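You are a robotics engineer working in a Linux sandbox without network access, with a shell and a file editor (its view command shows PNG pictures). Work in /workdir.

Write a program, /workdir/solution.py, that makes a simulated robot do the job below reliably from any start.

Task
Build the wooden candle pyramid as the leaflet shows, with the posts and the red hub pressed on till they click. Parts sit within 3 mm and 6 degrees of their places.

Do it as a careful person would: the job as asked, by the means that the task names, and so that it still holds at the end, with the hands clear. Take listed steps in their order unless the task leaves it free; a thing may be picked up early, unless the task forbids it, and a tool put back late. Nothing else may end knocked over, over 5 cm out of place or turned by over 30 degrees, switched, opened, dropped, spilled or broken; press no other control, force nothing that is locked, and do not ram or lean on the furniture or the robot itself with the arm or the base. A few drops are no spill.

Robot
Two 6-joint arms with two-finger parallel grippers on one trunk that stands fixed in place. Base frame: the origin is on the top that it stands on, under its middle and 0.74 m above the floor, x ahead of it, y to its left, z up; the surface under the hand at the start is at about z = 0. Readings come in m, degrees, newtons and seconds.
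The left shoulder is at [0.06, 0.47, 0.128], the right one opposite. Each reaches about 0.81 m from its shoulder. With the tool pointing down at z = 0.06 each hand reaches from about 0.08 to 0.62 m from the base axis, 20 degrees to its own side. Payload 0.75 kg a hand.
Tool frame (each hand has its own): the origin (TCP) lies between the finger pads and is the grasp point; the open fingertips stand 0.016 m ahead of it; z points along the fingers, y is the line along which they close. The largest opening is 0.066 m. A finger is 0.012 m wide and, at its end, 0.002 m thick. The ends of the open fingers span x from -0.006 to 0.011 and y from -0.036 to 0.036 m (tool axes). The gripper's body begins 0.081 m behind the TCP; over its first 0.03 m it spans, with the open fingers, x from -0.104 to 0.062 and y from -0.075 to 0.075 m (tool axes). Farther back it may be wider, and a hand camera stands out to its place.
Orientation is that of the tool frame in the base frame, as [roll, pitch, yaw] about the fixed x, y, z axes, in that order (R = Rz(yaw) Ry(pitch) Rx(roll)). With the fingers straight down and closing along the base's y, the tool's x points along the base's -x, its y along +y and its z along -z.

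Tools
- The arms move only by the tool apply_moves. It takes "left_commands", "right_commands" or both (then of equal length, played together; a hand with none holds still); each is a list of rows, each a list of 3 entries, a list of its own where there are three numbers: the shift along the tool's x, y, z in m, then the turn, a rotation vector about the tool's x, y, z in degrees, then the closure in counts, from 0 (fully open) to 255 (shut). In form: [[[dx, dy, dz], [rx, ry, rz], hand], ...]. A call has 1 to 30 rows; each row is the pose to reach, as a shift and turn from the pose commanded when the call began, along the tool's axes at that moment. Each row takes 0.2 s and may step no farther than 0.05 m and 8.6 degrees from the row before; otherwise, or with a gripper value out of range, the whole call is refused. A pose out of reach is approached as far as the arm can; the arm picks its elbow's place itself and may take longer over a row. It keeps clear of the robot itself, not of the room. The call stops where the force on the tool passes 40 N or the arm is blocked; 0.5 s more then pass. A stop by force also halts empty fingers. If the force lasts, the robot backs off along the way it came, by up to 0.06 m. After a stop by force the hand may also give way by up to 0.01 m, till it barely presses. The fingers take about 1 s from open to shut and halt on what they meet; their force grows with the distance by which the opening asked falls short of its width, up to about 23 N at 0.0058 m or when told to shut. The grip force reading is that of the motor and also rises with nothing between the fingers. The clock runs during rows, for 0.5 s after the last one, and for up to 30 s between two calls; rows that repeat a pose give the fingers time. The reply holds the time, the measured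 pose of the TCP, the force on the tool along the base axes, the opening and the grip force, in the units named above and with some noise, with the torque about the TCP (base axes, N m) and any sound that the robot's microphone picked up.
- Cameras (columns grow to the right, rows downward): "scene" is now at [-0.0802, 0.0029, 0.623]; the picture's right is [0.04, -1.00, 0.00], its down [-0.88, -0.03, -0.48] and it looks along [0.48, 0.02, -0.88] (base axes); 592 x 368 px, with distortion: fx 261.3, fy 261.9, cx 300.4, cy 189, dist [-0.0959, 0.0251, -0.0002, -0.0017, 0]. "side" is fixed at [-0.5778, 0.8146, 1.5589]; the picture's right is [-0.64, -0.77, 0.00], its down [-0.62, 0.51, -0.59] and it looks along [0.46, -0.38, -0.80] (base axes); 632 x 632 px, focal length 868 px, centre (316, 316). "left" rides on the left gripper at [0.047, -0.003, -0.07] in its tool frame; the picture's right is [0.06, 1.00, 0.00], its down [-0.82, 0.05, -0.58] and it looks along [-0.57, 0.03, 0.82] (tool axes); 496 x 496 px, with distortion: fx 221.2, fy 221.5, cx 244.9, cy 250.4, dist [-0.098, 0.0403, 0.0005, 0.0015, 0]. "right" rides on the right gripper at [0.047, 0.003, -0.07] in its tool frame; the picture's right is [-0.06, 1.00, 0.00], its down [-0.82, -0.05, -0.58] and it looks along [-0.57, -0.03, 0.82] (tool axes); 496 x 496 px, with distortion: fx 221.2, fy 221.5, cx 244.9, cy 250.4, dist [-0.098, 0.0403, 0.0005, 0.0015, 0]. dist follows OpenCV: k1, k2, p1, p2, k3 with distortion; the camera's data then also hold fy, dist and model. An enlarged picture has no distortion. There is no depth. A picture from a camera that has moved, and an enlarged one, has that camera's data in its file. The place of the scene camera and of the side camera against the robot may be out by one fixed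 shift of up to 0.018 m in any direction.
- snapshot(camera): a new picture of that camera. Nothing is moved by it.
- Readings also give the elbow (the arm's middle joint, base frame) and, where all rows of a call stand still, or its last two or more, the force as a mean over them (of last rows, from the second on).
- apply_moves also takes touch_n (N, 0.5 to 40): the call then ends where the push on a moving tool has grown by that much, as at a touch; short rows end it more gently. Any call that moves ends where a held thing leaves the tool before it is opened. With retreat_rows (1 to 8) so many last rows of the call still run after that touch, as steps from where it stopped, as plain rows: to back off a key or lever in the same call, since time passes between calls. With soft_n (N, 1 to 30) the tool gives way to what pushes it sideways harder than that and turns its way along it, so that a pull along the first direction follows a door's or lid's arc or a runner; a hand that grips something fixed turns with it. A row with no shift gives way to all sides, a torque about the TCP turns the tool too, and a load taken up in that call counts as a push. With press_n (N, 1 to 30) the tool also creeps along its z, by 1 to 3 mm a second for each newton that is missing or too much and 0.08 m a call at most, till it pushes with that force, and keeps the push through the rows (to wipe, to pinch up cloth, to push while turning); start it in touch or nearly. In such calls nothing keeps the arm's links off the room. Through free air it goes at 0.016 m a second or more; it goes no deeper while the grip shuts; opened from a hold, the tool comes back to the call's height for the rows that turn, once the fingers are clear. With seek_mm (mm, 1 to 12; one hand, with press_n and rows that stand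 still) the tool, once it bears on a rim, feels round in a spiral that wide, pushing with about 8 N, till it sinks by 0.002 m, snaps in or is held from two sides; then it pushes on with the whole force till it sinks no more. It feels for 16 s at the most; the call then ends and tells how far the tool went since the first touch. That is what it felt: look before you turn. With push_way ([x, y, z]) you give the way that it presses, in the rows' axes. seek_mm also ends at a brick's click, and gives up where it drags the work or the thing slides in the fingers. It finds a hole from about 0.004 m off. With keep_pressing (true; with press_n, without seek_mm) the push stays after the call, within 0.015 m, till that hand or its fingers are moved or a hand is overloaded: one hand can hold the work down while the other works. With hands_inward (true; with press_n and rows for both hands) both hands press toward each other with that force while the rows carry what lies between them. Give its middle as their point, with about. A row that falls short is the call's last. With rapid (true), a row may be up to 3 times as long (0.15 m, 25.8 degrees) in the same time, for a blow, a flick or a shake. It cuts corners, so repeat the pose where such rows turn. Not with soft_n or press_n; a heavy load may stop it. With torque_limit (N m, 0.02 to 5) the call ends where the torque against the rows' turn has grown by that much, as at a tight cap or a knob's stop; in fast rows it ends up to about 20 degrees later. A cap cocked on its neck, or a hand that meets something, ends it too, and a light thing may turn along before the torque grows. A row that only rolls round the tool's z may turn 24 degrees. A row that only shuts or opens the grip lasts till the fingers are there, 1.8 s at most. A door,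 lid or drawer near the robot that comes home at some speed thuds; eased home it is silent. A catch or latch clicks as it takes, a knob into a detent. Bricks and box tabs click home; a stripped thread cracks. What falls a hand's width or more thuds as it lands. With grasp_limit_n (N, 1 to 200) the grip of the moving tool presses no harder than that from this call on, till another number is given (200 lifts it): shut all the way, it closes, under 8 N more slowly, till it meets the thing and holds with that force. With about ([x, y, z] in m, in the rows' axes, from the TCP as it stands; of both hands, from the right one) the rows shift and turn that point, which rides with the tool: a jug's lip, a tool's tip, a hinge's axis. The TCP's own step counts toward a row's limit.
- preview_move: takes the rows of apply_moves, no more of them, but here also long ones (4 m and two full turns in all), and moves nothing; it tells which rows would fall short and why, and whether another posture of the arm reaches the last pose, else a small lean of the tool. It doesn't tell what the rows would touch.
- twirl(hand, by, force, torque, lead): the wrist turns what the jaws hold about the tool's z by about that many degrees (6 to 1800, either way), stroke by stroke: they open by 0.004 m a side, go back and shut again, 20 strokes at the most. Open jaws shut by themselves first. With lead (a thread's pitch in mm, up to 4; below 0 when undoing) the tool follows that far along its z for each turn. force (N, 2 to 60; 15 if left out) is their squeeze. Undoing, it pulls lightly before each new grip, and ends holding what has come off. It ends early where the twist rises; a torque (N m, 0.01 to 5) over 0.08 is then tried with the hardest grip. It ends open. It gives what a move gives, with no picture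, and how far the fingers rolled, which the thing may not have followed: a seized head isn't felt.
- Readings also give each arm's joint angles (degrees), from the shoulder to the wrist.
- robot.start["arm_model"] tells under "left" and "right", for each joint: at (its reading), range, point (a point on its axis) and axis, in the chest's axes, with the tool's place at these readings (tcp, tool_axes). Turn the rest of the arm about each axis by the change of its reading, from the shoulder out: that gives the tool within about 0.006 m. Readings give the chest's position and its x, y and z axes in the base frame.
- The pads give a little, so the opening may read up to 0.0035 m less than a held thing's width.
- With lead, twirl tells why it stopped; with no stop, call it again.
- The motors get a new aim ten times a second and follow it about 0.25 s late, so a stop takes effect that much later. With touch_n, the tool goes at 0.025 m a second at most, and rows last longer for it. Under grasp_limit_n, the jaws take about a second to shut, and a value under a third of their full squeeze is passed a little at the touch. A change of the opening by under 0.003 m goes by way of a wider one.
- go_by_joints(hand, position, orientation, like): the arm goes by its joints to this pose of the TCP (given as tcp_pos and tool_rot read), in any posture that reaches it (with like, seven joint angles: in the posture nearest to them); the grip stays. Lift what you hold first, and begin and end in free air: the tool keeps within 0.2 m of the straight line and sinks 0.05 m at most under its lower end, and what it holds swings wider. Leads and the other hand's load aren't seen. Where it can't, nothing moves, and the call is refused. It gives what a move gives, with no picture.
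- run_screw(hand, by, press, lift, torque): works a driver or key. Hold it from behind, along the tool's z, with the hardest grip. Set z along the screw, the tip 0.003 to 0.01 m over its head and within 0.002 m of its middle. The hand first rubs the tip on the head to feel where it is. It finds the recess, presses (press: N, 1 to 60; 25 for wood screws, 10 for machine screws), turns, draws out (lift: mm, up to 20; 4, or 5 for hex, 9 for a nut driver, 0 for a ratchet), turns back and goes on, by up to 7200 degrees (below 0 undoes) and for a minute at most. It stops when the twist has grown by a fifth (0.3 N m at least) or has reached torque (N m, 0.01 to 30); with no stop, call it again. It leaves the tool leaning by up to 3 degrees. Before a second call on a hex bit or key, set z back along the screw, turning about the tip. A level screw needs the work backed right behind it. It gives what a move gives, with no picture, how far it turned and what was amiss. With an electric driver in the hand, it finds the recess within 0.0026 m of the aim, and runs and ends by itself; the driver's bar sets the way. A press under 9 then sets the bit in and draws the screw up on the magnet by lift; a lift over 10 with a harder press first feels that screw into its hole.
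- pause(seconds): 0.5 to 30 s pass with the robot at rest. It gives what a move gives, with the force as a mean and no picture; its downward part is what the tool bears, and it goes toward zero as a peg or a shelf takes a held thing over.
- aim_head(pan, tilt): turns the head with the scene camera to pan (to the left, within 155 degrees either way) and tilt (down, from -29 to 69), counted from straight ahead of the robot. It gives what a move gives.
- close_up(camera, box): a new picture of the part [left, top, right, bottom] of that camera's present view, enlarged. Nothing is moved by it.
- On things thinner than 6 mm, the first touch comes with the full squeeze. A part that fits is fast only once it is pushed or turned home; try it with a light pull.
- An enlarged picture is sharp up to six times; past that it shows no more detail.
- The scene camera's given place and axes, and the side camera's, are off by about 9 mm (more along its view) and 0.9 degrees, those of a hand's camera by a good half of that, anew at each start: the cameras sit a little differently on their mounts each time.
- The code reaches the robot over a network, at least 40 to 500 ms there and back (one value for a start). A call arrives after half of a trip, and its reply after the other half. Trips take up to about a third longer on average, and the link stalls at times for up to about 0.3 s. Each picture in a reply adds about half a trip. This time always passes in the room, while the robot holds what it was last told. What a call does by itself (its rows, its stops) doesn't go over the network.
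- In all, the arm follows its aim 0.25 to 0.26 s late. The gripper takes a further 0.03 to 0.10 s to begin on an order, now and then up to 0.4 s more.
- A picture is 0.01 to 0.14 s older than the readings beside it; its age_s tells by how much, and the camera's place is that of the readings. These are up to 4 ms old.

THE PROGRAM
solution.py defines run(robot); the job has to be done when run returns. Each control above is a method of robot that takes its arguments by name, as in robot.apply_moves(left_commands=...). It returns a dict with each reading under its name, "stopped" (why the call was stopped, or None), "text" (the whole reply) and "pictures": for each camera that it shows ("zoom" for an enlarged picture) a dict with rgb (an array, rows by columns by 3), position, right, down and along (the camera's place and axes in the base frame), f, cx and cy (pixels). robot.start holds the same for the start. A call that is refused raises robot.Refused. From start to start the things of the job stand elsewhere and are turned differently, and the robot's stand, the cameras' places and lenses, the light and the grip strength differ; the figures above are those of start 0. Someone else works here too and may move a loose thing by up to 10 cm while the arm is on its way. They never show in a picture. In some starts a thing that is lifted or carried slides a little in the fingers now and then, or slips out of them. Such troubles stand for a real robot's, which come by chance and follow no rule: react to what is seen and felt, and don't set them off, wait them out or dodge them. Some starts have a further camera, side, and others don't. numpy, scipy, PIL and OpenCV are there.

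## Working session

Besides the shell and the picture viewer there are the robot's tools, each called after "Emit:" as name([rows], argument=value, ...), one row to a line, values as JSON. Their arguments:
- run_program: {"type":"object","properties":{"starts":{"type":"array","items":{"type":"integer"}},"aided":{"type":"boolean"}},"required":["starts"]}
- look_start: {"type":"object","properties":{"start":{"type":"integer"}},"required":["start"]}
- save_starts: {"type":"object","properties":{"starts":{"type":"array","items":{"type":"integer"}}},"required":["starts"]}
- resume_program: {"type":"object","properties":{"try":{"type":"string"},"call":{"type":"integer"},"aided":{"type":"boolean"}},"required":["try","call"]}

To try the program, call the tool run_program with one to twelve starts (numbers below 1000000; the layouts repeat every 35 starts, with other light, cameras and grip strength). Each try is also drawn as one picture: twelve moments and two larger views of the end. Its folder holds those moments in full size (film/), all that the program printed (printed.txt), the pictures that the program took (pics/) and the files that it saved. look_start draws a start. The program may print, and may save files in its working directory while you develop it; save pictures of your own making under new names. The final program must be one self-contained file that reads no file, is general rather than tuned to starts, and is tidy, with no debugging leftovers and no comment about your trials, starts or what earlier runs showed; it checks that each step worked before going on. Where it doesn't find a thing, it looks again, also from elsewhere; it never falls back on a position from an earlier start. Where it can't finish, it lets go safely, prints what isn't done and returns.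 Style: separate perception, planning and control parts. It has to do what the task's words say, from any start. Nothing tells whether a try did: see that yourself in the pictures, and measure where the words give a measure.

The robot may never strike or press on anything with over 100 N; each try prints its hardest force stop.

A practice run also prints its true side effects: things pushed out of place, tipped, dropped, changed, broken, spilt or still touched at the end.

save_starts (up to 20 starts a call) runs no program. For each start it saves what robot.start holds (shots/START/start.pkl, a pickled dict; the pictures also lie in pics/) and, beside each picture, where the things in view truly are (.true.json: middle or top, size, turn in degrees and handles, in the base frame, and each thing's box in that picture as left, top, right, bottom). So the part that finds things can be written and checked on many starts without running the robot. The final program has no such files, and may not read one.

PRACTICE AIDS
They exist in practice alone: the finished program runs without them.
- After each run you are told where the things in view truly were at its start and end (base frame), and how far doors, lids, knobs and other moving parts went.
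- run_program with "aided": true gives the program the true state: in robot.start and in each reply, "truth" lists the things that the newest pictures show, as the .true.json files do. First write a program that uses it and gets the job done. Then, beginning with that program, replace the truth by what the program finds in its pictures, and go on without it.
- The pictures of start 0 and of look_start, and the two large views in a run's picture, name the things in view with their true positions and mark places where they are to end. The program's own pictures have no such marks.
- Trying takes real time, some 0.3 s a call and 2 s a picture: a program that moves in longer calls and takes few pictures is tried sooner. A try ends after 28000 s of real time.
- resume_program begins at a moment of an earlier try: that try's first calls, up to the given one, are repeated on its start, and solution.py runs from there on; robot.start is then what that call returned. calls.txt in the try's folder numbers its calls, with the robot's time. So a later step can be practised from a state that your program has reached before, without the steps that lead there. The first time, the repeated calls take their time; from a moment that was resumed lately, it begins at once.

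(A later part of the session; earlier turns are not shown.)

View /workdir/pics/a.png

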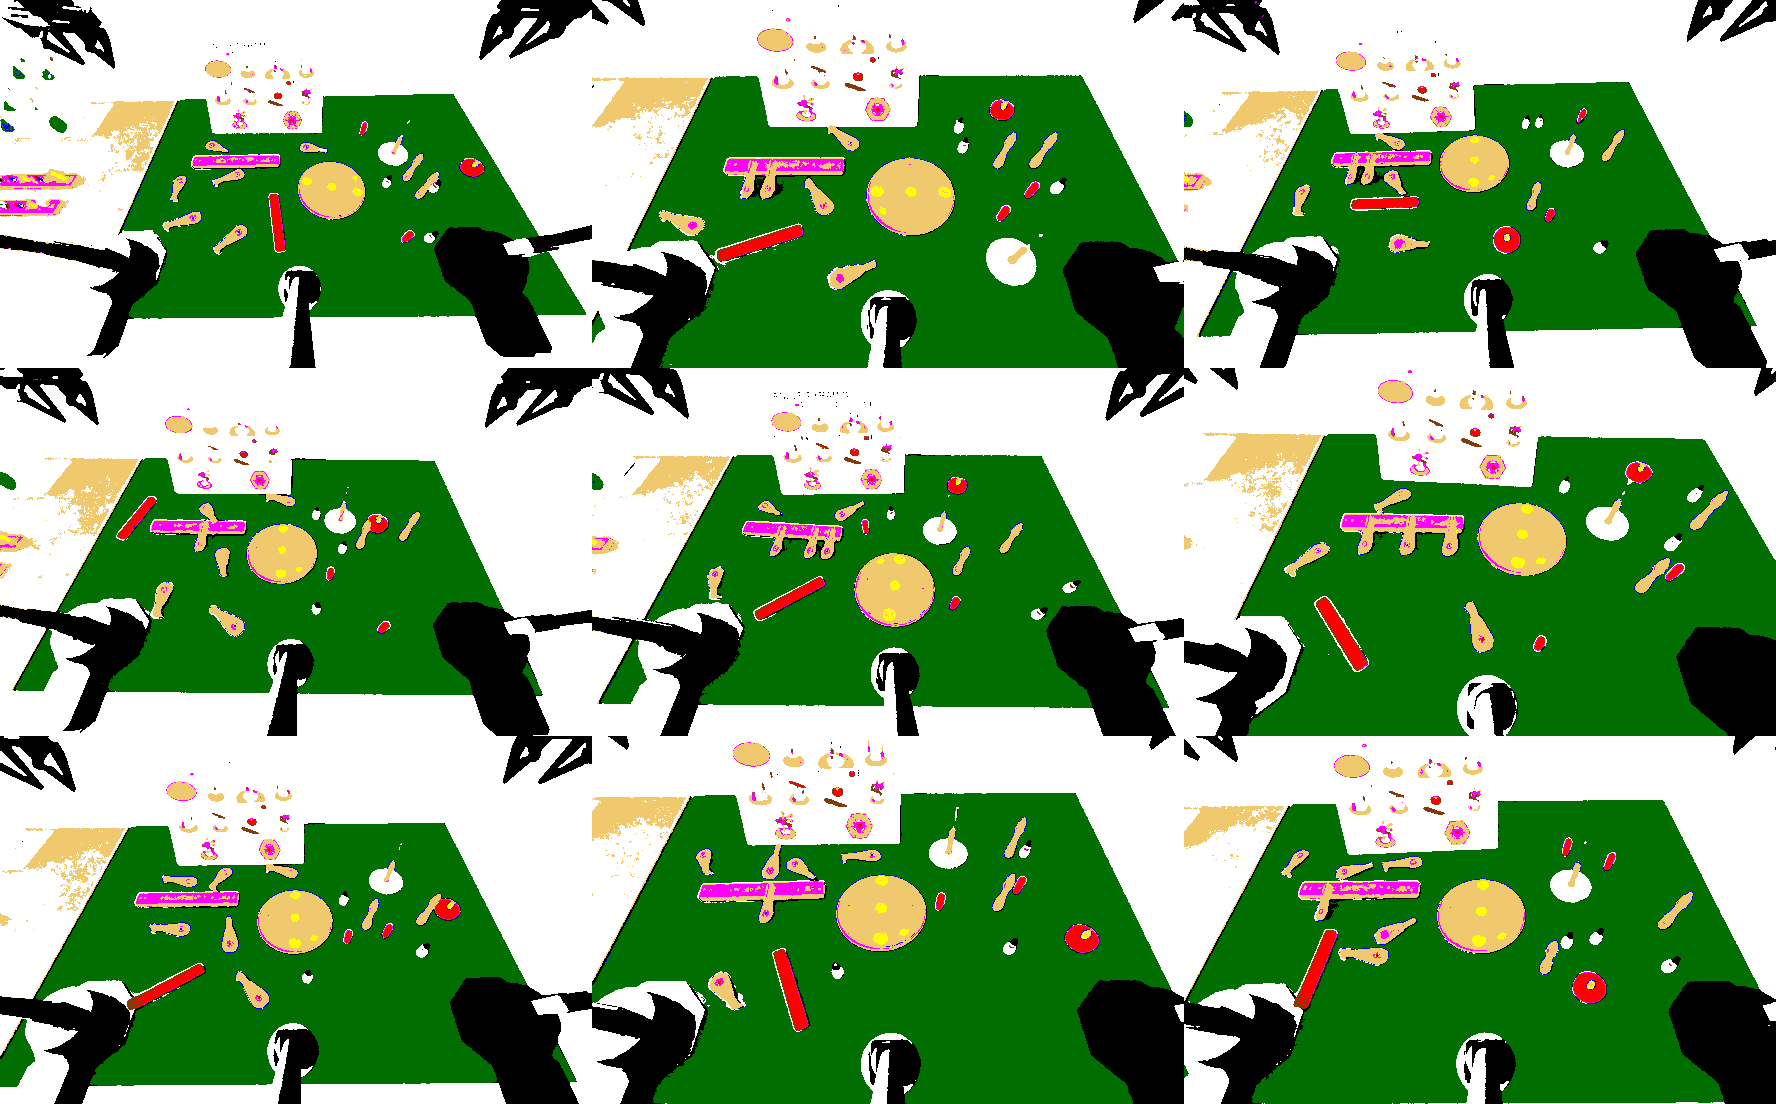

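```bash
cd /workdir; ls; wc -l src/*; ls dev; cat src/a_geometry.py src/b_solids.py src/c_parts.py
```

```text
data
dev
pics
runs
shots
solution.py
src
start0
  116 src/a_geometry.py
  147 src/b_solids.py
  147 src/c_parts.py
  209 src/d_vision.py
   55 src/e_arm.py
   99 src/f_belief.py
  131 src/g_eyes.py
   98 src/h_space.py
  173 src/i_control.py
 1175 total
__pycache__
basefits.pkl
bot2.py
colors0.py
devlib.py
exp.py
fake.py
fit_base.pkl
fit_base2.pkl
fit_base3.pkl
fit_candle.pkl
fit_hub.pkl
fit_post.pkl
fit_snow.pkl
fit_tt.pkl
fit_vane.pkl
fit_vane2.pkl
lib.py
models0.py
mont.py
mounts.pkl
plot.py
s_full1.py
t1.py
t10.py
t11.py
t12.py
t2.py
t3.py
t4.py
t5.py
t6.py
t7.py
t8.py
t9.py
u1.py
u2.py
u3.py
u4.py
u5.py
u6.py
u7.py
u8.py
u9.py
v1.py
v2.py
v3.py
v4.py
vane_obs.pkl
w1.py
"""Builds the wooden candle pyramid. Lengths are in mm and angles in degrees throughout."""
import functools
import itertools

import cv2
import numpy as np
from scipy import ndimage
from scipy.spatial import ConvexHull
from scipy.spatial.transform import Rotation

# ======================================================================================
# Geometry
# ======================================================================================

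X, Y, Z = np.eye(3)


def rot(vector):
    """Rotation matrix of a rotation vector."""
    return cv2.Rodrigues(np.radians(np.asarray(vector, float)))[0]


def rotvec(matrix):
    return Rotation.from_matrix(matrix[:3, :3]).as_rotvec(degrees=True)


def pose(turn=None, place=(0, 0, 0)):
    result = np.eye(4)
    if turn is not None:
        result[:3, :3] = turn
    result[:3, 3] = place
    return result


def shift(x=0.0, y=0.0, z=0.0):
    return pose(None, (x, y, z))


def spin(angle):
    return pose(rot(Z * angle))


def moved(frame, by):
    return pose(frame[:3, :3], frame[:3, 3] + by)


def inverse(frame):
    return pose(frame[:3, :3].T, -frame[:3, :3].T @ frame[:3, 3])


def carry(frame, points):
    return np.asarray(points, float) @ frame[:3, :3].T + frame[:3, 3]


def nudge(frame, step):
    """The frame shifted (step[:3]) and turned (step[3:]) in its own axes."""
    return frame @ pose(rot(step[3:]), step[:3])


def difference(frame, other):
    """The step that nudges frame onto other."""
    between = inverse(frame) @ other
    return np.r_[between[:3, 3], rotvec(between)]


def norm(vector):
    return float(np.linalg.norm(vector))


def unit(vector):
    return vector / np.maximum(np.linalg.norm(vector, axis=-1, keepdims=True), 1e-12)


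def wrap(angle, period=360.0):
    return (angle + period / 2) % period - period / 2


def bearing(vector):
    return float(np.degrees(np.arctan2(vector[1], vector[0])))


def heading(angle):
    return rot(Z * angle) @ X


def angle_between(first, second):
    return float(np.degrees(np.arccos(np.clip(unit(first) @ unit(second), -1, 1))))


def turn_between(first, second):
    """The shortest rotation that takes one direction to another."""
    return rot(unit(np.cross(first, second)) * angle_between(first, second))


def tilt_of(frame):
    return angle_between(frame[:3, 2], Z)


def yaw_of(frame):
    return bearing(turn_between(frame[:3, 2], Z) @ frame[:3, 0])


def grid(*axes):
    return np.stack(np.meshgrid(*axes, indexing='ij'), -1).reshape(-1, len(axes)).astype(float)


def skew(vector):
    return np.array([[0, -vector[2], vector[1]], [vector[2], 0, -vector[0]], [-vector[1], vector[0], 0]])


def adjoint(frame):
    """Maps a step in this frame's axes to the same motion as a step of its parent."""
    result = np.zeros((6, 6))
    result[:3, :3] = result[3:, 3:] = frame[:3, :3]
    result[:3, 3:] = np.radians(skew(frame[:3, 3]) @ frame[:3, :3])
    return result


# ======================================================================================
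# Solids: what a thing looks like from a given place
# ======================================================================================

TABLE, WOOD, RED, WHITE, BLACK, BRASS, STEEL, HOLE, BROWN, GRIPPER = range(10)


class Solid:
    """A rigid shape of turned pieces and convex blocks, each surface with a material."""

    def __init__(self):
        self.bands = np.zeros((0, 7))
        self.blocks = []
        self.lines = np.zeros((0, 2, 3))
        self._bounds = None

    def turned(self, profile, material, at=(0, 0)):
        """Adds a piece turned about a vertical axis; a profile point is (r, z[, new material])."""
        for first, second in zip(profile, profile[1:]):
            material = first[2] if len(first) > 2 else material
            self.bands = np.vstack([self.bands, [*at, *first[:2], *second[:2], material]])
        return self

    def block(self, corners, material):
        corners = np.asarray(corners, float)
        hull = ConvexHull(corners)
        self.blocks.append((np.unique(hull.equations.round(5), axis=0), material, corners))
        for face, others in enumerate(hull.neighbors):
            for k, other in enumerate(others):
                if other > face and hull.equations[face, :3] @ hull.equations[other, :3] < 0.9995:
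                    self.lines = np.vstack([self.lines, [corners[np.delete(hull.simplices[face], k)]]])
        return self

    def slab(self, outline, low, high, material, frame=np.eye(4)):
        return self.block(carry(frame, [(*point, z) for point in outline for z in (low, high)]), material)

    def box(self, xs, ys, zs, material, frame=np.eye(4)):
        return self.block(carry(frame, list(itertools.product(xs, ys, zs))), material)

    def corners(self):
        """Points whose hull holds the solid."""
        ring = np.array([heading(angle) for angle in range(0, 360, 30)])
        rings = [ring * r + (x, y, z) for x, y, r0, z0, r1, z1, _ in self.bands for r, z in ((r0, z0), (r1, z1))]
        return np.vstack(rings + [corners for _, _, corners in self.blocks])

    def bounds(self):
        """Middle and radius of a ball that holds the solid."""
        if self._bounds is None:
            points = self.corners()
            middle = (points.min(0) + points.max(0)) / 2
            self._bounds = middle, np.linalg.norm(points - middle, axis=1).max() + 1
        return self._bounds

    def cloud(self, spacing):
        """Points all over the surface."""
        points = [corners for _, _, corners in self.blocks]
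        for start, end in self.lines:
            points.append(np.linspace(start, end, int(norm(end - start) / spacing) + 2)[1:-1])
        for planes, _, corners in self.blocks:
            inner = grid(*(np.arange(low + spacing / 2, high, spacing) for low, high in zip(corners.min(0), corners.max(0))))
            depth = inner @ planes[:, :3].T + planes[:, 3]
            skin = inner - planes[depth.argmax(1), :3] * depth.max(1)[:, None]
            points.append(skin[(depth.max(1) < 0) & (depth.max(1) > -spacing)])
        for x, y, r0, z0, r1, z1, _ in self.bands:
            for r, z in np.linspace((r0, z0), (r1, z1), int(np.hypot(r1 - r0, z1 - z0) / spacing) + 2)[1:]:
                angle = np.linspace(0, 2 * np.pi, int(2 * np.pi * r / spacing) + 4, endpoint=False)
                points.append(np.c_[x + r * np.cos(angle), y + r * np.sin(angle), np.full_like(angle, z)])
        return np.vstack(points)

    def distance(self, points):
        """How far at least each point lies outside the solid."""
        result = np.full(len(points), np.inf)
        if len(self.bands):
            x, y, r0, z0, r1, z1, _ = self.bands[self.bands[:, 3] != self.bands[:, 5]].T
            out = np.hypot(points[:, :1] - x, points[:, 1:2] - y) - np.maximum(r0, r1)
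            up = np.abs(points[:, 2:] - (z0 + z1) / 2) - np.abs(z1 - z0) / 2
            result = (np.hypot(out.clip(0), up.clip(0)) + np.maximum(out, up).clip(None, 0)).min(1, initial=np.inf)
        for planes, _, _ in self.blocks:
            result = np.minimum(result, (points @ planes[:, :3].T + planes[:, 3]).max(1))
        return result

    def cast(self, origin, rays):
        """Distance, material and normal of the first surface on each ray."""
        count = len(rays)
        far, material, normal = np.full(count, np.inf), np.full(count, TABLE), np.zeros((count, 3))
        with np.errstate(all='ignore'):
            if len(self.bands):
                far, material, normal = self._cast_bands(origin, rays)
            for planes, stuff, _ in self.blocks:
                slope = rays @ planes[:, :3].T
                reach = -(planes[:, :3] @ origin + planes[:, 3]) / slope
                entering = np.where(slope < 0, reach, -np.inf)
                face, enter = entering.argmax(1), entering.max(1)
                hit = (enter < np.where(slope >= 0, reach, np.inf).min(1)) & (enter > 0) & (enter < far)
                far[hit], material[hit], normal[hit] = enter[hit], stuff, planes[face[hit], :3]
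        return far, material, normal

    def _cast_bands(self, origin, rays):
        x, y, r0, z0, r1, z1, stuff = self.bands.T
        flat = np.abs(z1 - z0) < 1e-6
        ox, oy, oz = origin[0] - x, origin[1] - y, origin[2] - z0
        dx, dy, dz = rays[:, :1], rays[:, 1:2], rays[:, 2:]
        taper = np.where(flat, 0, (r1 - r0) / (z1 - z0))
        radius = r0 + taper * oz
        a = dx * dx + dy * dy - (taper * dz) ** 2
        b = ox * dx + oy * dy - radius * taper * dz
        root = np.sqrt(b * b - a * (ox * ox + oy * oy - radius ** 2))
        level = -oz / dz
        off = np.hypot(ox + level * dx, oy + level * dy)
        best = np.where(flat & (level > 0) & ((off - r0) * (off - r1) <= 0), level, np.inf)
        for reach in ((-b - root) / a, (-b + root) / a):
            height = oz + reach * dz
            hit = ~flat & (reach > 0) & (height * (height - z1 + z0) <= 0) & (reach < best)
            best = np.where(hit, reach, best)
        band = best.argmin(1)
        far = best[np.arange(len(rays)), band]
        spot = origin + rays * np.where(np.isfinite(far), far, 0)[:, None]
        outward = unit(spot[:, :2] - self.bands[band, :2])
        normal = unit(np.c_[outward * (z1 - z0)[band, None], (r0 - r1)[band]])
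        return far, np.where(np.isfinite(far), stuff[band], TABLE).astype(int), normal

    def contours(self, eye, spacing):
        """Points and directions of all lines that may show as edges from the eye."""
        points, tangents, lines, rings = [], [], list(self.lines), set()
        for x, y, r0, z0, r1, z1, _ in self.bands:
            rings.update([(x, y, r0, z0), (x, y, r1, z1)])
            away = np.hypot(eye[0] - x, eye[1] - y)
            if abs(z1 - z0) > 1e-6:
                cosine = (r0 + (r1 - r0) * (eye[2] - z0) / (z1 - z0)) / max(away, 1e-6)
                for side in (-1, 1) if abs(cosine) < 1 else ():
                    angle = np.arctan2(eye[1] - y, eye[0] - x) + side * np.arccos(cosine)
                    c, s = np.cos(angle), np.sin(angle)
                    lines.append(np.array([[x + r0 * c, y + r0 * s, z0], [x + r1 * c, y + r1 * s, z1]]))
        for x, y, r, z in rings:
            if r > 0:
                angle = np.linspace(0, 2 * np.pi, max(8, int(2 * np.pi * r / spacing)), endpoint=False)
                c, s = np.cos(angle), np.sin(angle)
                points.append(np.c_[x + r * c, y + r * s, np.full_like(c, z)])
                tangents.append(np.c_[-s, c, 0 * c])
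        for start, end in lines:
            count = int(norm(end - start) / spacing + 0.6)
            if count:
                points.append(start + np.outer((np.arange(count) + 0.5) / count, end - start))
                tangents.append(np.tile(unit(end - start), (count, 1)))
        return np.vstack(points), np.vstack(tangents)


# ======================================================================================
# The kit. Each part's origin lies in the face on which it rests once it is fitted.
# ======================================================================================

PLATE_TOP, WASHER_TOP, CUP_FLOOR, DISC_TOP, POST_SHOULDER, BAR_TOP, HUB_TOP = 16, 19, 18, 8, 105, 12, 16
POST_SPAN, CUP_SPAN, PEG_RING, SLOT_RING = 74, 82, 34, 21
PEG_BEARINGS = (-90, 30, 150)
BLADE_TWIST, RACK_TOP = 28.6, 20
FINGER_TIP = 16


def make_base():
    solid = Solid().turned([(103, 0), (104.8, 1.3), (104.8, 8.4), (103.5, 10.2), (101.6, 10.3, RED),
                            (102.15, 11), (100.6, 12.1, WOOD), (100.3, 14.8), (99.2, 16),
                            (13.75, 16, BRASS), (13.75, 19), (2.93, 19), (2.93, 30), (1.95, 31), (0, 31)], WOOD)
    for side in (-1, 1):
        solid.turned([(3.95, 16), (3.95, 27), (2.75, 28.2), (0, 28.2)], WOOD, (side * POST_SPAN, 0))
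        solid.turned([(13.2, 16), (16.8, 18.15), (8.9, 18.3), (8.9, 29.2), (0, 29.2)], BRASS, (0, side * CUP_SPAN))
    return solid


def make_turntable():
    solid = Solid().turned([(0, 0), (49.4, 0), (50, 0.6), (50, 3.1, RED), (50.3, 4), (50, 4.95, WHITE), (50, 7.1),
                            (49.4, 8), (10.3, 8, WOOD), (10.3, 12), (6, 20.5), (7, 26), (7, 78), (3, 86.1, STEEL),
                            (2.95, 150.6), (1.6, 152), (0, 152)], WHITE)
    for angle in PEG_BEARINGS:
        solid.turned([(2.4, 8), (2.4, 14.8), (1.7, 15.8), (0, 15.8)], BRASS, heading(angle)[:2] * PEG_RING)
    return solid


def make_snowman():
    return Solid().turned([(0, 0), (10.3, 0), (11.5, 2.9), (11.5, 14.5), (10.75, 19), (9.6, 22), (7.1, 24.6, RED),
                           (7.85, 26.2), (6.85, 28.1), (6.2, 28.1, WHITE), (7.85, 31.5), (7.8, 34.5), (7, 37.5),
                           (5.9, 39, BLACK), (9, 39), (9, 40.5), (5.75, 40.5), (6.1, 50), (0, 50)], WHITE)


def make_post():
    return Solid().turned([(0, 0), (11, 0), (11, 14), (6.5, 19), (8.95, 24), (9, 28, RED), (9.75, 29), (9, 30, WOOD),
                           (9.05, 33.5), (6.5, 50), (6.5, 74), (8.95, 82), (8.95, 87, RED), (9.75, 88),
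                           (8.95, 89, WOOD), (8.95, 105), (3.95, 105), (3.95, 119.8), (2.85, 121), (0, 121)], WOOD)


def make_candle():
    return Solid().turned([(0, 0), (6.35, 0), (7, 0.9), (7, 47), (2, 55), (0, 55)], RED)


def make_crossbar():
    solid = Solid().box((-90, 90), (-11, 11), (0, 12), RED)
    for x, radius in ((-POST_SPAN, 4.4), (0, 3.7), (POST_SPAN, 4.4)):
        solid.turned([(radius, 12.02), (0, 12.02)], HOLE, (x, 0))
    return solid


def make_hub():
    solid = Solid().turned([(0, 0), (30, 0), (30, 16), (7.4, 16, BRASS), (7.4, 31.7), (3, 35), (4.5, 39),
                            (1.1, 44), (0, 44)], RED)
    for angle in range(0, 360, 60):
        solid.box((17.55, 24.45), (-2.45, 2.45), (15.95, 16.02), HOLE, spin(angle))
    return solid


def make_vane():
    solid = Solid().box((-5.9, 35.9), (-4.25, 4.25), (0, 10.2), WOOD)
    peg = [(x, y, z) for x in (-1, 1) for y in (-1, 1) for z in (0, -12)]
    tip = [(x * 2.2, y * 1.2, -13.2) for x in (-1, 1) for y in (-1, 1)]
    solid.block(np.vstack([np.array(peg) * (3.15, 2.15, 1), tip]), WOOD)
    blade = shift(z=5) @ pose(rot(X * BLADE_TWIST))
    edge = [(28, 9), (77.6, 20.4), (82.6, 19.6), (94.4, 13), (96.1, 9.7)]
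    solid.slab(edge + [(x, -y) for x, y in edge], -1.15, 1.15, WOOD, blade)
    middle = np.array([74.1, 0])
    for angle in range(0, 360, 72):
        rim = [middle + heading(angle + turn)[:2] * r for turn, r in ((-36, 3.83), (0, 9.25), (36, 3.83))]
        solid.slab([middle] + rim, 1.15, 1.2, RED, blade)
    return solid


def make_rack():
    solid = Solid().box((-20, 20), (-150, 150), (0, RACK_TOP), BROWN)
    for y in range(-125, 126, 50):
        solid.box((-3.5, 3.5), (y - 2.5, y + 2.5), (RACK_TOP - 0.05, RACK_TOP + 0.02), HOLE)
    return solid


def make_leaflet():
    """The card leans back; its origin is the middle of its front edge."""
    return Solid().slab([(0, 0), (195, 0), (150, 272)], -212, 212, WHITE, pose(rot(X * 90)))


@functools.lru_cache(64)
def make_fingers(gap, knuckles=True):
    """The two fingers in the tool's frame."""
    solid = Solid()
    tip = [(x, y, FINGER_TIP) for x in (-3, 7) for y in (0, 1.7)]
    root = [(-19.6, 4.6, -30), (-19.6, 22.4, -30), (16, 5.5, -30), (16, 22.4, -30)]
    knuckle = list(itertools.product((-27, 26), (4, 27), (-31, -81)))
    for side in (-1, 1):
        for corners in (tip + root, knuckle)[:1 + knuckles]:
            solid.block((np.array(corners) + Y * gap / 2) * (1, side, 1), GRIPPER)
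    return solid


def make_palm():
    """The gripper's rail, motor and two cameras, in the tool's frame."""
    solid = Solid().box((-22, 22), (-75, 75), (-114, -81), GRIPPER).box((-30, 24), (-21, 21), (-165, -110), GRIPPER)
    housing = [(-58, -118), (-97, -98), (-114, -124), (-74, -148), (-24, -140), (-24, -120)]
    return solid.box((22, 62), (-11, 11), (-98, -69), GRIPPER).slab(housing, -23, 23, GRIPPER, pose(rot(X * 90)))


def make_links():
    """The arm's links, each in the frame of the joint that moves it."""
    links = ([((-45, 45), (-52, 52), (-55, 25))],
             [((-22, 22), (-52, 52), (-20, 50)), ((-17, 17), (-17, 17), (50, 290)), ((-20, 82), (-50, 50), (268, 322))],
             [((-20, 20), (-50, 50), (-20, 45)), ((-17, 17), (-17, 17), (45, 200))],
             [((-24, 28), (-32, 32), (-100, 16))],
             [((-45, 20), (-24, 24), (-20, 45))])
    return [functools.reduce(lambda solid, box: solid.box(*box, GRIPPER), boxes, Solid()) for boxes in links]


def make_stand():
    """The fixed parts of the robot: the arms' feet and the head's mast."""
    solid = Solid().turned([(48, 0), (48, 60), (28, 60), (28, 125), (0, 125)], GRIPPER)
    solid.box((-24, 24), (-24, 24), (0, 520), GRIPPER, pose(rot(Y * -19.5), (0, 0, 110)))
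    for y in (-470, 470):
        solid.turned([(106, 0), (106, 14), (70, 14), (70, 78), (0, 78)], GRIPPER, (60, y))
        solid.box((-130, 0), (y - 50, y + 50), (0, 50), GRIPPER)
    return solid


class Kind:
    """A sort of thing. It looks the same after a turn by its period; a period of 0 means it is round."""

    def __init__(self, name, solid, period):
        self.name, self.solid, self.period = name, solid, period
        self.cloud = solid.cloud(8)


BASE, RACK, LEAFLET = Kind('base', make_base(), 180), Kind('rack', make_rack(), 180), Kind('leaflet', make_leaflet(), 360)
TURNTABLE = Kind('turntable', make_turntable(), 120)
SNOWMAN = Kind('snowman', make_snowman(), 0)
POST = Kind('post', make_post(), 0)
CANDLE = Kind('candle', make_candle(), 0)
CROSSBAR = Kind('crossbar', make_crossbar(), 180)
HUB = Kind('hub', make_hub(), 60)
VANE = Kind('vane', make_vane(), 360)
PALM, LINKS, STAND = make_palm(), make_links(), make_stand()
```

```bash
cd /workdir; cat src/d_vision.py src/e_arm.py
```

```text
# ======================================================================================
# Perception: pictures, and fitting a solid's outline to them
# ======================================================================================

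def ramp(value, width):
    return 0.5 + 0.5 * np.tanh(value / (2 * width))


class Palette:
    """One camera's colour cast, taken from the green of the table."""

    def __init__(self, rgb):
        self.cast = np.array([-0.17, -0.2], np.float32)
        for _ in range(3):
            red, blue, light = self.tones(rgb[::3, ::3])
            green = (red < 0.09) & (np.abs(blue) < 0.14) & (light > 3.8)
            if green.mean() > 0.03:
                self.cast += [np.median(red[green]), np.median(blue[green])]

    def tones(self, rgb):
        logs = np.log(rgb.astype(np.float32) + 6)
        return logs[..., 0] - logs[..., 1] - self.cast[0], logs[..., 2] - logs[..., 1] - self.cast[1], logs.max(-1)

    def likeness(self, rgb):
        """For each material, how much each pixel looks like it (0 to 1)."""
        red, blue, light = self.tones(cv2.GaussianBlur(rgb, (0, 0), 0.6))
        glare = ramp(light - 5.5, 0.02)
        grey = ramp(red - 0.1, 0.02) * ramp(0.38 - red, 0.03) * ramp(blue + 0.07, 0.03)
        dark = ramp(4.1 - light, 0.1)
        looks = np.empty((10,) + red.shape, np.float32)
        looks[TABLE] = ramp(0.12 - red, 0.02) * ramp(blue + 0.25, 0.04) * (1 - glare)
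        looks[WOOD] = (ramp(red - 0.23 + 0.15 * glare, 0.03) * ramp(0.72 - red, 0.04)
                       * ramp(0.02 - blue, 0.03) * ramp(blue + 0.62, 0.05))
        looks[RED] = ramp(red - 0.63, 0.05) * ramp(blue + 0.25, 0.05)
        looks[WHITE] = np.maximum(grey, glare * ramp(blue + 0.07, 0.03)) * ramp(light - 4.2, 0.1)
        looks[BLACK] = looks[GRIPPER] = ramp(4.35 - light, 0.1) * ramp(0.5 - red, 0.05) * ramp(red - 0.07, 0.03)
        looks[BRASS] = ramp(red - 0.05, 0.05) * ramp(-0.5 - blue + 0.3 * glare, 0.06)
        looks[STEEL] = ramp(red - 0.04, 0.03) * ramp(0.4 - red, 0.03) * ramp(blue + 0.15, 0.04)
        looks[HOLE] = np.maximum(dark, 0.4 * looks[RED])
        looks[BROWN] = ramp(red - 0.36, 0.03) * ramp(0.72 - red, 0.04) * ramp(blue + 0.16, 0.03)
        return looks


class View:
    """An undistorted picture. Points are given in the camera's frame."""

    def __init__(self, picture, palette):
        self.focal, self.centre = picture['f'], np.array([picture['cx'], picture['cy']])
        self.rgb = picture['rgb']
        if 'dist' in picture:
            lens = np.array([[self.focal, 0, self.centre[0]], [0, picture['fy'], self.centre[1]], [0, 0, 1]])
            plain = np.array([[self.focal, 0, self.centre[0]], [0, self.focal, self.centre[1]], [0, 0, 1]])
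            self.rgb = cv2.undistort(self.rgb, lens, np.array(picture['dist']), None, plain)
        self.size = np.array(self.rgb.shape[1::-1])
        self.colour = cv2.cvtColor(self.rgb.astype(np.float32) / 255, cv2.COLOR_RGB2Lab)
        self.looks = palette.likeness(self.rgb)

    def project(self, points):
        return points[..., :2] / np.maximum(points[..., 2:], 1e-3) * self.focal + self.centre

    def rays(self, pixels):
        return unit(np.c_[(pixels - self.centre) / self.focal, np.ones(len(pixels))])

    def holds(self, pixels, margin=3):
        return ((pixels >= margin) & (pixels < self.size - 1 - margin)).all(-1)

    def like(self, material, pixels):
        column, row = np.moveaxis(np.clip(np.rint(pixels), 0, self.size - 1).astype(int), -1, 0)
        return self.looks[material, row, column]


def cast_all(bodies, rays):
    """Distance, material, normal and index of the first of the (solid, frame) pairs on each ray."""
    count = len(rays)
    far, material, normal, which = np.full(count, np.inf), np.full(count, TABLE), np.zeros((count, 3)), np.full(count, -1)
    for index, (solid, frame) in enumerate(bodies):
        middle, radius = solid.bounds()
        middle = carry(frame, middle)
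        near = np.flatnonzero(middle @ middle - np.maximum(rays @ middle, 0) ** 2 < radius ** 2)
        if len(near):
            reach, stuff, facing = solid.cast(inverse(frame)[:3, 3], rays[near] @ frame[:3, :3])
            first = reach < far[near]
            near = near[first]
            far[near], material[near], normal[near], which[near] = reach[first], stuff[first], facing[first], index
    return far, material, normal, which


class Outline:
    """Points on the visible edges of a solid in one view, with the material on either side."""

    def __init__(self, view, solid, frame, others=(), count=260):
        self.view = view
        eye = inverse(frame)[:3, 3]
        scale = norm(carry(frame, solid.bounds()[0])) / view.focal
        points, tangents = solid.contours(eye, max(2.5 * scale, solid.bounds()[1] / 45))
        keep = view.holds(view.project(carry(frame, points)))
        points, tangents = points[keep], tangents[keep]
        keep = solid.cast(eye, unit(points - eye))[0] > np.linalg.norm(points - eye, axis=1) - 0.6
        points, tangents = points[keep], tangents[keep]
        seen = carry(frame, points)
        pixels = view.project(seen)
        along = unit(view.project(carry(frame, points + 0.1 * tangents)) - pixels)
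        normals = np.c_[-along[:, 1], along[:, 0]]
        bodies = [(solid, frame), *others]
        back, front = (cast_all(bodies, view.rays(pixels + side * normals)) for side in (-0.8, 0.8))
        distance = np.linalg.norm(seen, axis=1)
        hidden = np.zeros(len(points), bool)
        for side in (-3, 3) if len(others) else ():
            far, material = cast_all(others, view.rays(pixels + side * normals))[:2]
            hidden |= (far < distance - 1.5) | ((material == GRIPPER) & (far < distance + 12))
        with np.errstate(invalid='ignore'):
            step = np.abs(back[0] - front[0]) > 5
        crease = (back[2] * front[2]).sum(1) < 0.45
        shows = (back[1] != front[1]) | ((step | crease) & (back[1] != GRIPPER))
        keep = np.flatnonzero(shows & ~hidden & ((back[3] == 0) | (front[3] == 0)))
        keep = keep[np.linspace(0, len(keep) - 1, min(count, len(keep))).astype(int)]
        self.points, self.pixels, self.normals = points[keep], pixels[keep], normals[keep]
        self.sides = np.c_[back[1][keep], front[1][keep]]
        self.own = np.c_[back[3][keep] == 0, front[3][keep] == 0]
        self.plain = self.sides[:, 0] == self.sides[:, 1]
        self.frame, self.scale = frame, scale

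    def search(self, reach, choices=4):
        """Finds the likeliest picture edges across each point."""
        view, steps = self.view, np.arange(-reach - 3, reach + 4)
        line = self.pixels[:, None] + self.normals[:, None] * steps[:, None]
        along = np.c_[self.normals[:, 1], -self.normals[:, 0]][:, None]
        colour = sum(cv2.remap(view.colour, (line + along * aside).astype(np.float32), None, cv2.INTER_LINEAR,
                               borderMode=cv2.BORDER_REPLICATE) for aside in (-1.5, 0, 1.5)) / 3
        slope = np.linalg.norm((colour[:, 2:] - colour[:, :-2]) * (0.6, 1, 1), axis=2)
        before, peak, after = slope[:, 1:-3], slope[:, 2:-2], slope[:, 3:-1]
        offset = steps[3:-3] + np.clip(0.5 * (before - after) / np.minimum(before - 2 * peak + after, -1e-6), -0.5, 0.5)
        score = ((peak >= before) & (peak > after) & (peak > 1.2)) * peak / (peak + 4)
        length = 2 * reach + 1
        for side, starts in enumerate(((0, 1, 2), (4, 5, 6))):
            mine, theirs = (view.like(self.sides[:, k, None], line) for k in (side, 1 - side))
            near = np.max([mine[:, k:k + length] for k in starts], axis=0)
            alien = 1 - np.min([theirs[:, k:k + length] for k in starts], axis=0)
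            score = score * np.where(self.own[:, side, None], 0.1 + 0.9 * near, 0.15 + 0.85 * np.maximum(near, 0.6 * alien))
        lighter = colour[:, 5:-1, 0] - colour[:, 1:-5, 0]
        gloomy = np.isin(self.sides, (HOLE, BLACK, GRIPPER)).astype(int)
        score = score * np.where(lighter * (gloomy[:, :1] - gloomy[:, 1:]) < 0, 0.2, 1)
        score = score * np.where(self.plain, 0.5, 1)[:, None]
        best = np.argsort(-score / (1 + (offset / reach) ** 2), axis=1)[:, :choices]
        self.offsets, self.scores = np.take_along_axis(offset, best, 1), np.take_along_axis(score, best, 1)
        return self

    def agreement(self):
        return float((self.scores / (1 + (self.offsets / 2.5) ** 2)).max(1).mean()) if len(self.points) else 0.0

    def misses(self, frame, blur):
        """Each point's distance from its best edge, that edge's score, and how a step moves the point."""
        seen = carry(frame, self.points)
        gaps = self.offsets - ((self.view.project(seen) - self.pixels) * self.normals).sum(1)[:, None]
        best = (self.scores / (1 + (gaps / blur) ** 2)).argmax(1)[:, None]
        gain = self.view.focal / seen[:, 2:]
        push = (gain * np.c_[self.normals, -(self.normals * seen[:, :2]).sum(1) / seen[:, 2]]) @ frame[:3, :3]
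        return (np.take_along_axis(gaps, best, 1)[:, 0], np.take_along_axis(self.scores, best, 1)[:, 0],
                np.c_[push, np.radians(np.cross(self.points, push))])

    def scan(self, offsets, width):
        """How well the colours on both sides of the outline agree with each shift (camera frame)."""
        use = np.flatnonzero(~self.plain)
        use = use[::max(1, len(use) // 70)]
        if len(use) < 6:
            return np.zeros(len(offsets))
        pixels = self.view.project(carry(self.frame, self.points[use]) + offsets[:, None])
        agree = 1
        for side, sign in enumerate((-1, 1)):
            probe = pixels + sign * width * self.normals[use]
            mine, theirs = (self.view.like(self.sides[use, k], probe) for k in (side, 1 - side))
            agree = agree * np.where(self.own[use, side], mine, np.maximum(mine, 0.6 * (1 - theirs)))
        return (agree * self.view.holds(pixels)).mean(1)


class Fit:
    """A solid's frame in the camera, refined on its edges from a start and a Gaussian prior."""

    ROUNDS = ((12, (8, 5, 3)), (6, (3, 2, 1.5)), (3, (1.2, 0.9, 0.9)))

    def __init__(self, sights, prior, spread, start=None, rounds=ROUNDS):
        self.frame = prior if start is None else start
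        self.support, self.count, self.surprise = 0.0, 0, 0.0
        stiffness = np.linalg.inv(spread)
        for reach, blurs in rounds:
            outlines = [Outline(view, solid, self.frame, others) for view, solid, others in sights]
            self.outlines = outlines = [line.search(reach) for line in outlines if len(line.points) >= 8]
            if not outlines:
                self.support = 0.0
                return
            for blur in blurs:
                gap, score, slopes = map(np.concatenate, zip(*(line.misses(self.frame, blur) for line in outlines)))
                weight = score / (1 + (gap / blur) ** 2) ** 2 * min(1, 30 / len(gap))
                self.information, pull = slopes.T @ (slopes * weight[:, None]), slopes.T @ (weight * gap)
                step = np.linalg.solve(self.information + stiffness, pull + stiffness @ difference(self.frame, prior))
                self.frame, self.pull = nudge(self.frame, step), pull - self.information @ step
        worth = np.where(np.concatenate([line.plain for line in outlines]), 0.3, 1)
        found = np.minimum(score / worth.clip(0.5) / 0.35, 1) / (1 + (gap / 1.3) ** 4)
        self.support, self.count = float(found @ worth / worth.sum()), float(worth.sum())
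        step = difference(prior, self.frame)
        self.surprise = float(np.sqrt(step @ stiffness @ step))

    def merit(self):
        return self.support * self.count / (self.count + 10) - 0.002 * self.surprise ** 2

    def trusted(self):
        return self.support > 0.5 and self.count >= 14 and self.surprise < 7


# ======================================================================================
# The arms' kinematics
# ======================================================================================

SIDES = {'left': 1, 'right': -1}
ELBOW = np.array([59.55, 0, 300])
FOREARM, WRIST_TO_TCP = 300, 199.8
JOINT_AXES = (Z, Y, Y, Z, Y, Z)
JOINT_RANGE = np.array([(-170, 170), (-100, 68), (16, 170), (-170, 170), (-100, 122), (-170, 170)])


class Kinematics:
    """One arm. Its joints turn about z, y, y, z, y, z; with all at zero it points straight up."""

    def __init__(self, side):
        self.shoulder = np.array([60, 470 * side, 128.0])
        self.links = (self.shoulder, 0 * Z, ELBOW, FOREARM * Z, 0 * Z, 0 * Z)

    def frames(self, joints):
        """The frame after each joint, and last the tool's."""
        frames = [np.eye(4)]
        for link, axis, angle in zip(self.links, JOINT_AXES, joints):
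            frames.append(frames[-1] @ pose(rot(axis * angle), link))
        return frames[1:] + [frames[-1] @ shift(z=WRIST_TO_TCP)]

    def forward(self, joints):
        return self.frames(joints)[-1]

    def jacobian(self, joints):
        """The tool's step, in its own axes, for a degree of each joint."""
        *frames, tool = self.frames(joints)
        axes = np.array([frame[:3, :3] @ axis for frame, axis in zip(frames, JOINT_AXES)])
        levers = tool[:3, 3] - np.array([frame[:3, 3] for frame in frames])
        return np.c_[np.radians(np.cross(axes, levers)) @ tool[:3, :3], axes @ tool[:3, :3]].T

    def solve(self, tool):
        """The joints for a tool pose, elbow up and wrist bent down; None if it is too far."""
        wrist = tool[:3, 3] - WRIST_TO_TCP * tool[:3, 2] - self.shoulder
        out, upper = np.hypot(wrist[0], wrist[1]), norm(ELBOW)
        cosine = (out ** 2 + wrist[2] ** 2 - upper ** 2 - FOREARM ** 2) / (2 * upper * FOREARM)
        if abs(cosine) > 1:
            return None
        bend, offset = np.arccos(cosine), np.arctan2(ELBOW[0], ELBOW[2])
        lean = np.arctan2(out, wrist[2]) - np.arctan2(FOREARM * np.sin(bend), upper + FOREARM * cosine)
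        swing, lean, bend = bearing(wrist), np.degrees(lean - offset), np.degrees(bend + offset)
        rest = (rot(Z * swing) @ rot(Y * (lean + bend))).T @ tool[:3, :3]
        return np.array([swing, lean, bend, bearing(rest[:, 2]), np.degrees(np.arccos(np.clip(rest[2, 2], -1, 1))),
                         bearing((-rest[2, 0], rest[2, 1]))])


def aimed(yaw, pitch=0.0, roll=0.0):
    """A tool orientation: fingers down, leaning by pitch toward yaw, with the camera behind them."""
    return rot(Z * yaw) @ rot(Y * (180 - pitch)) @ rot(X * roll)
```

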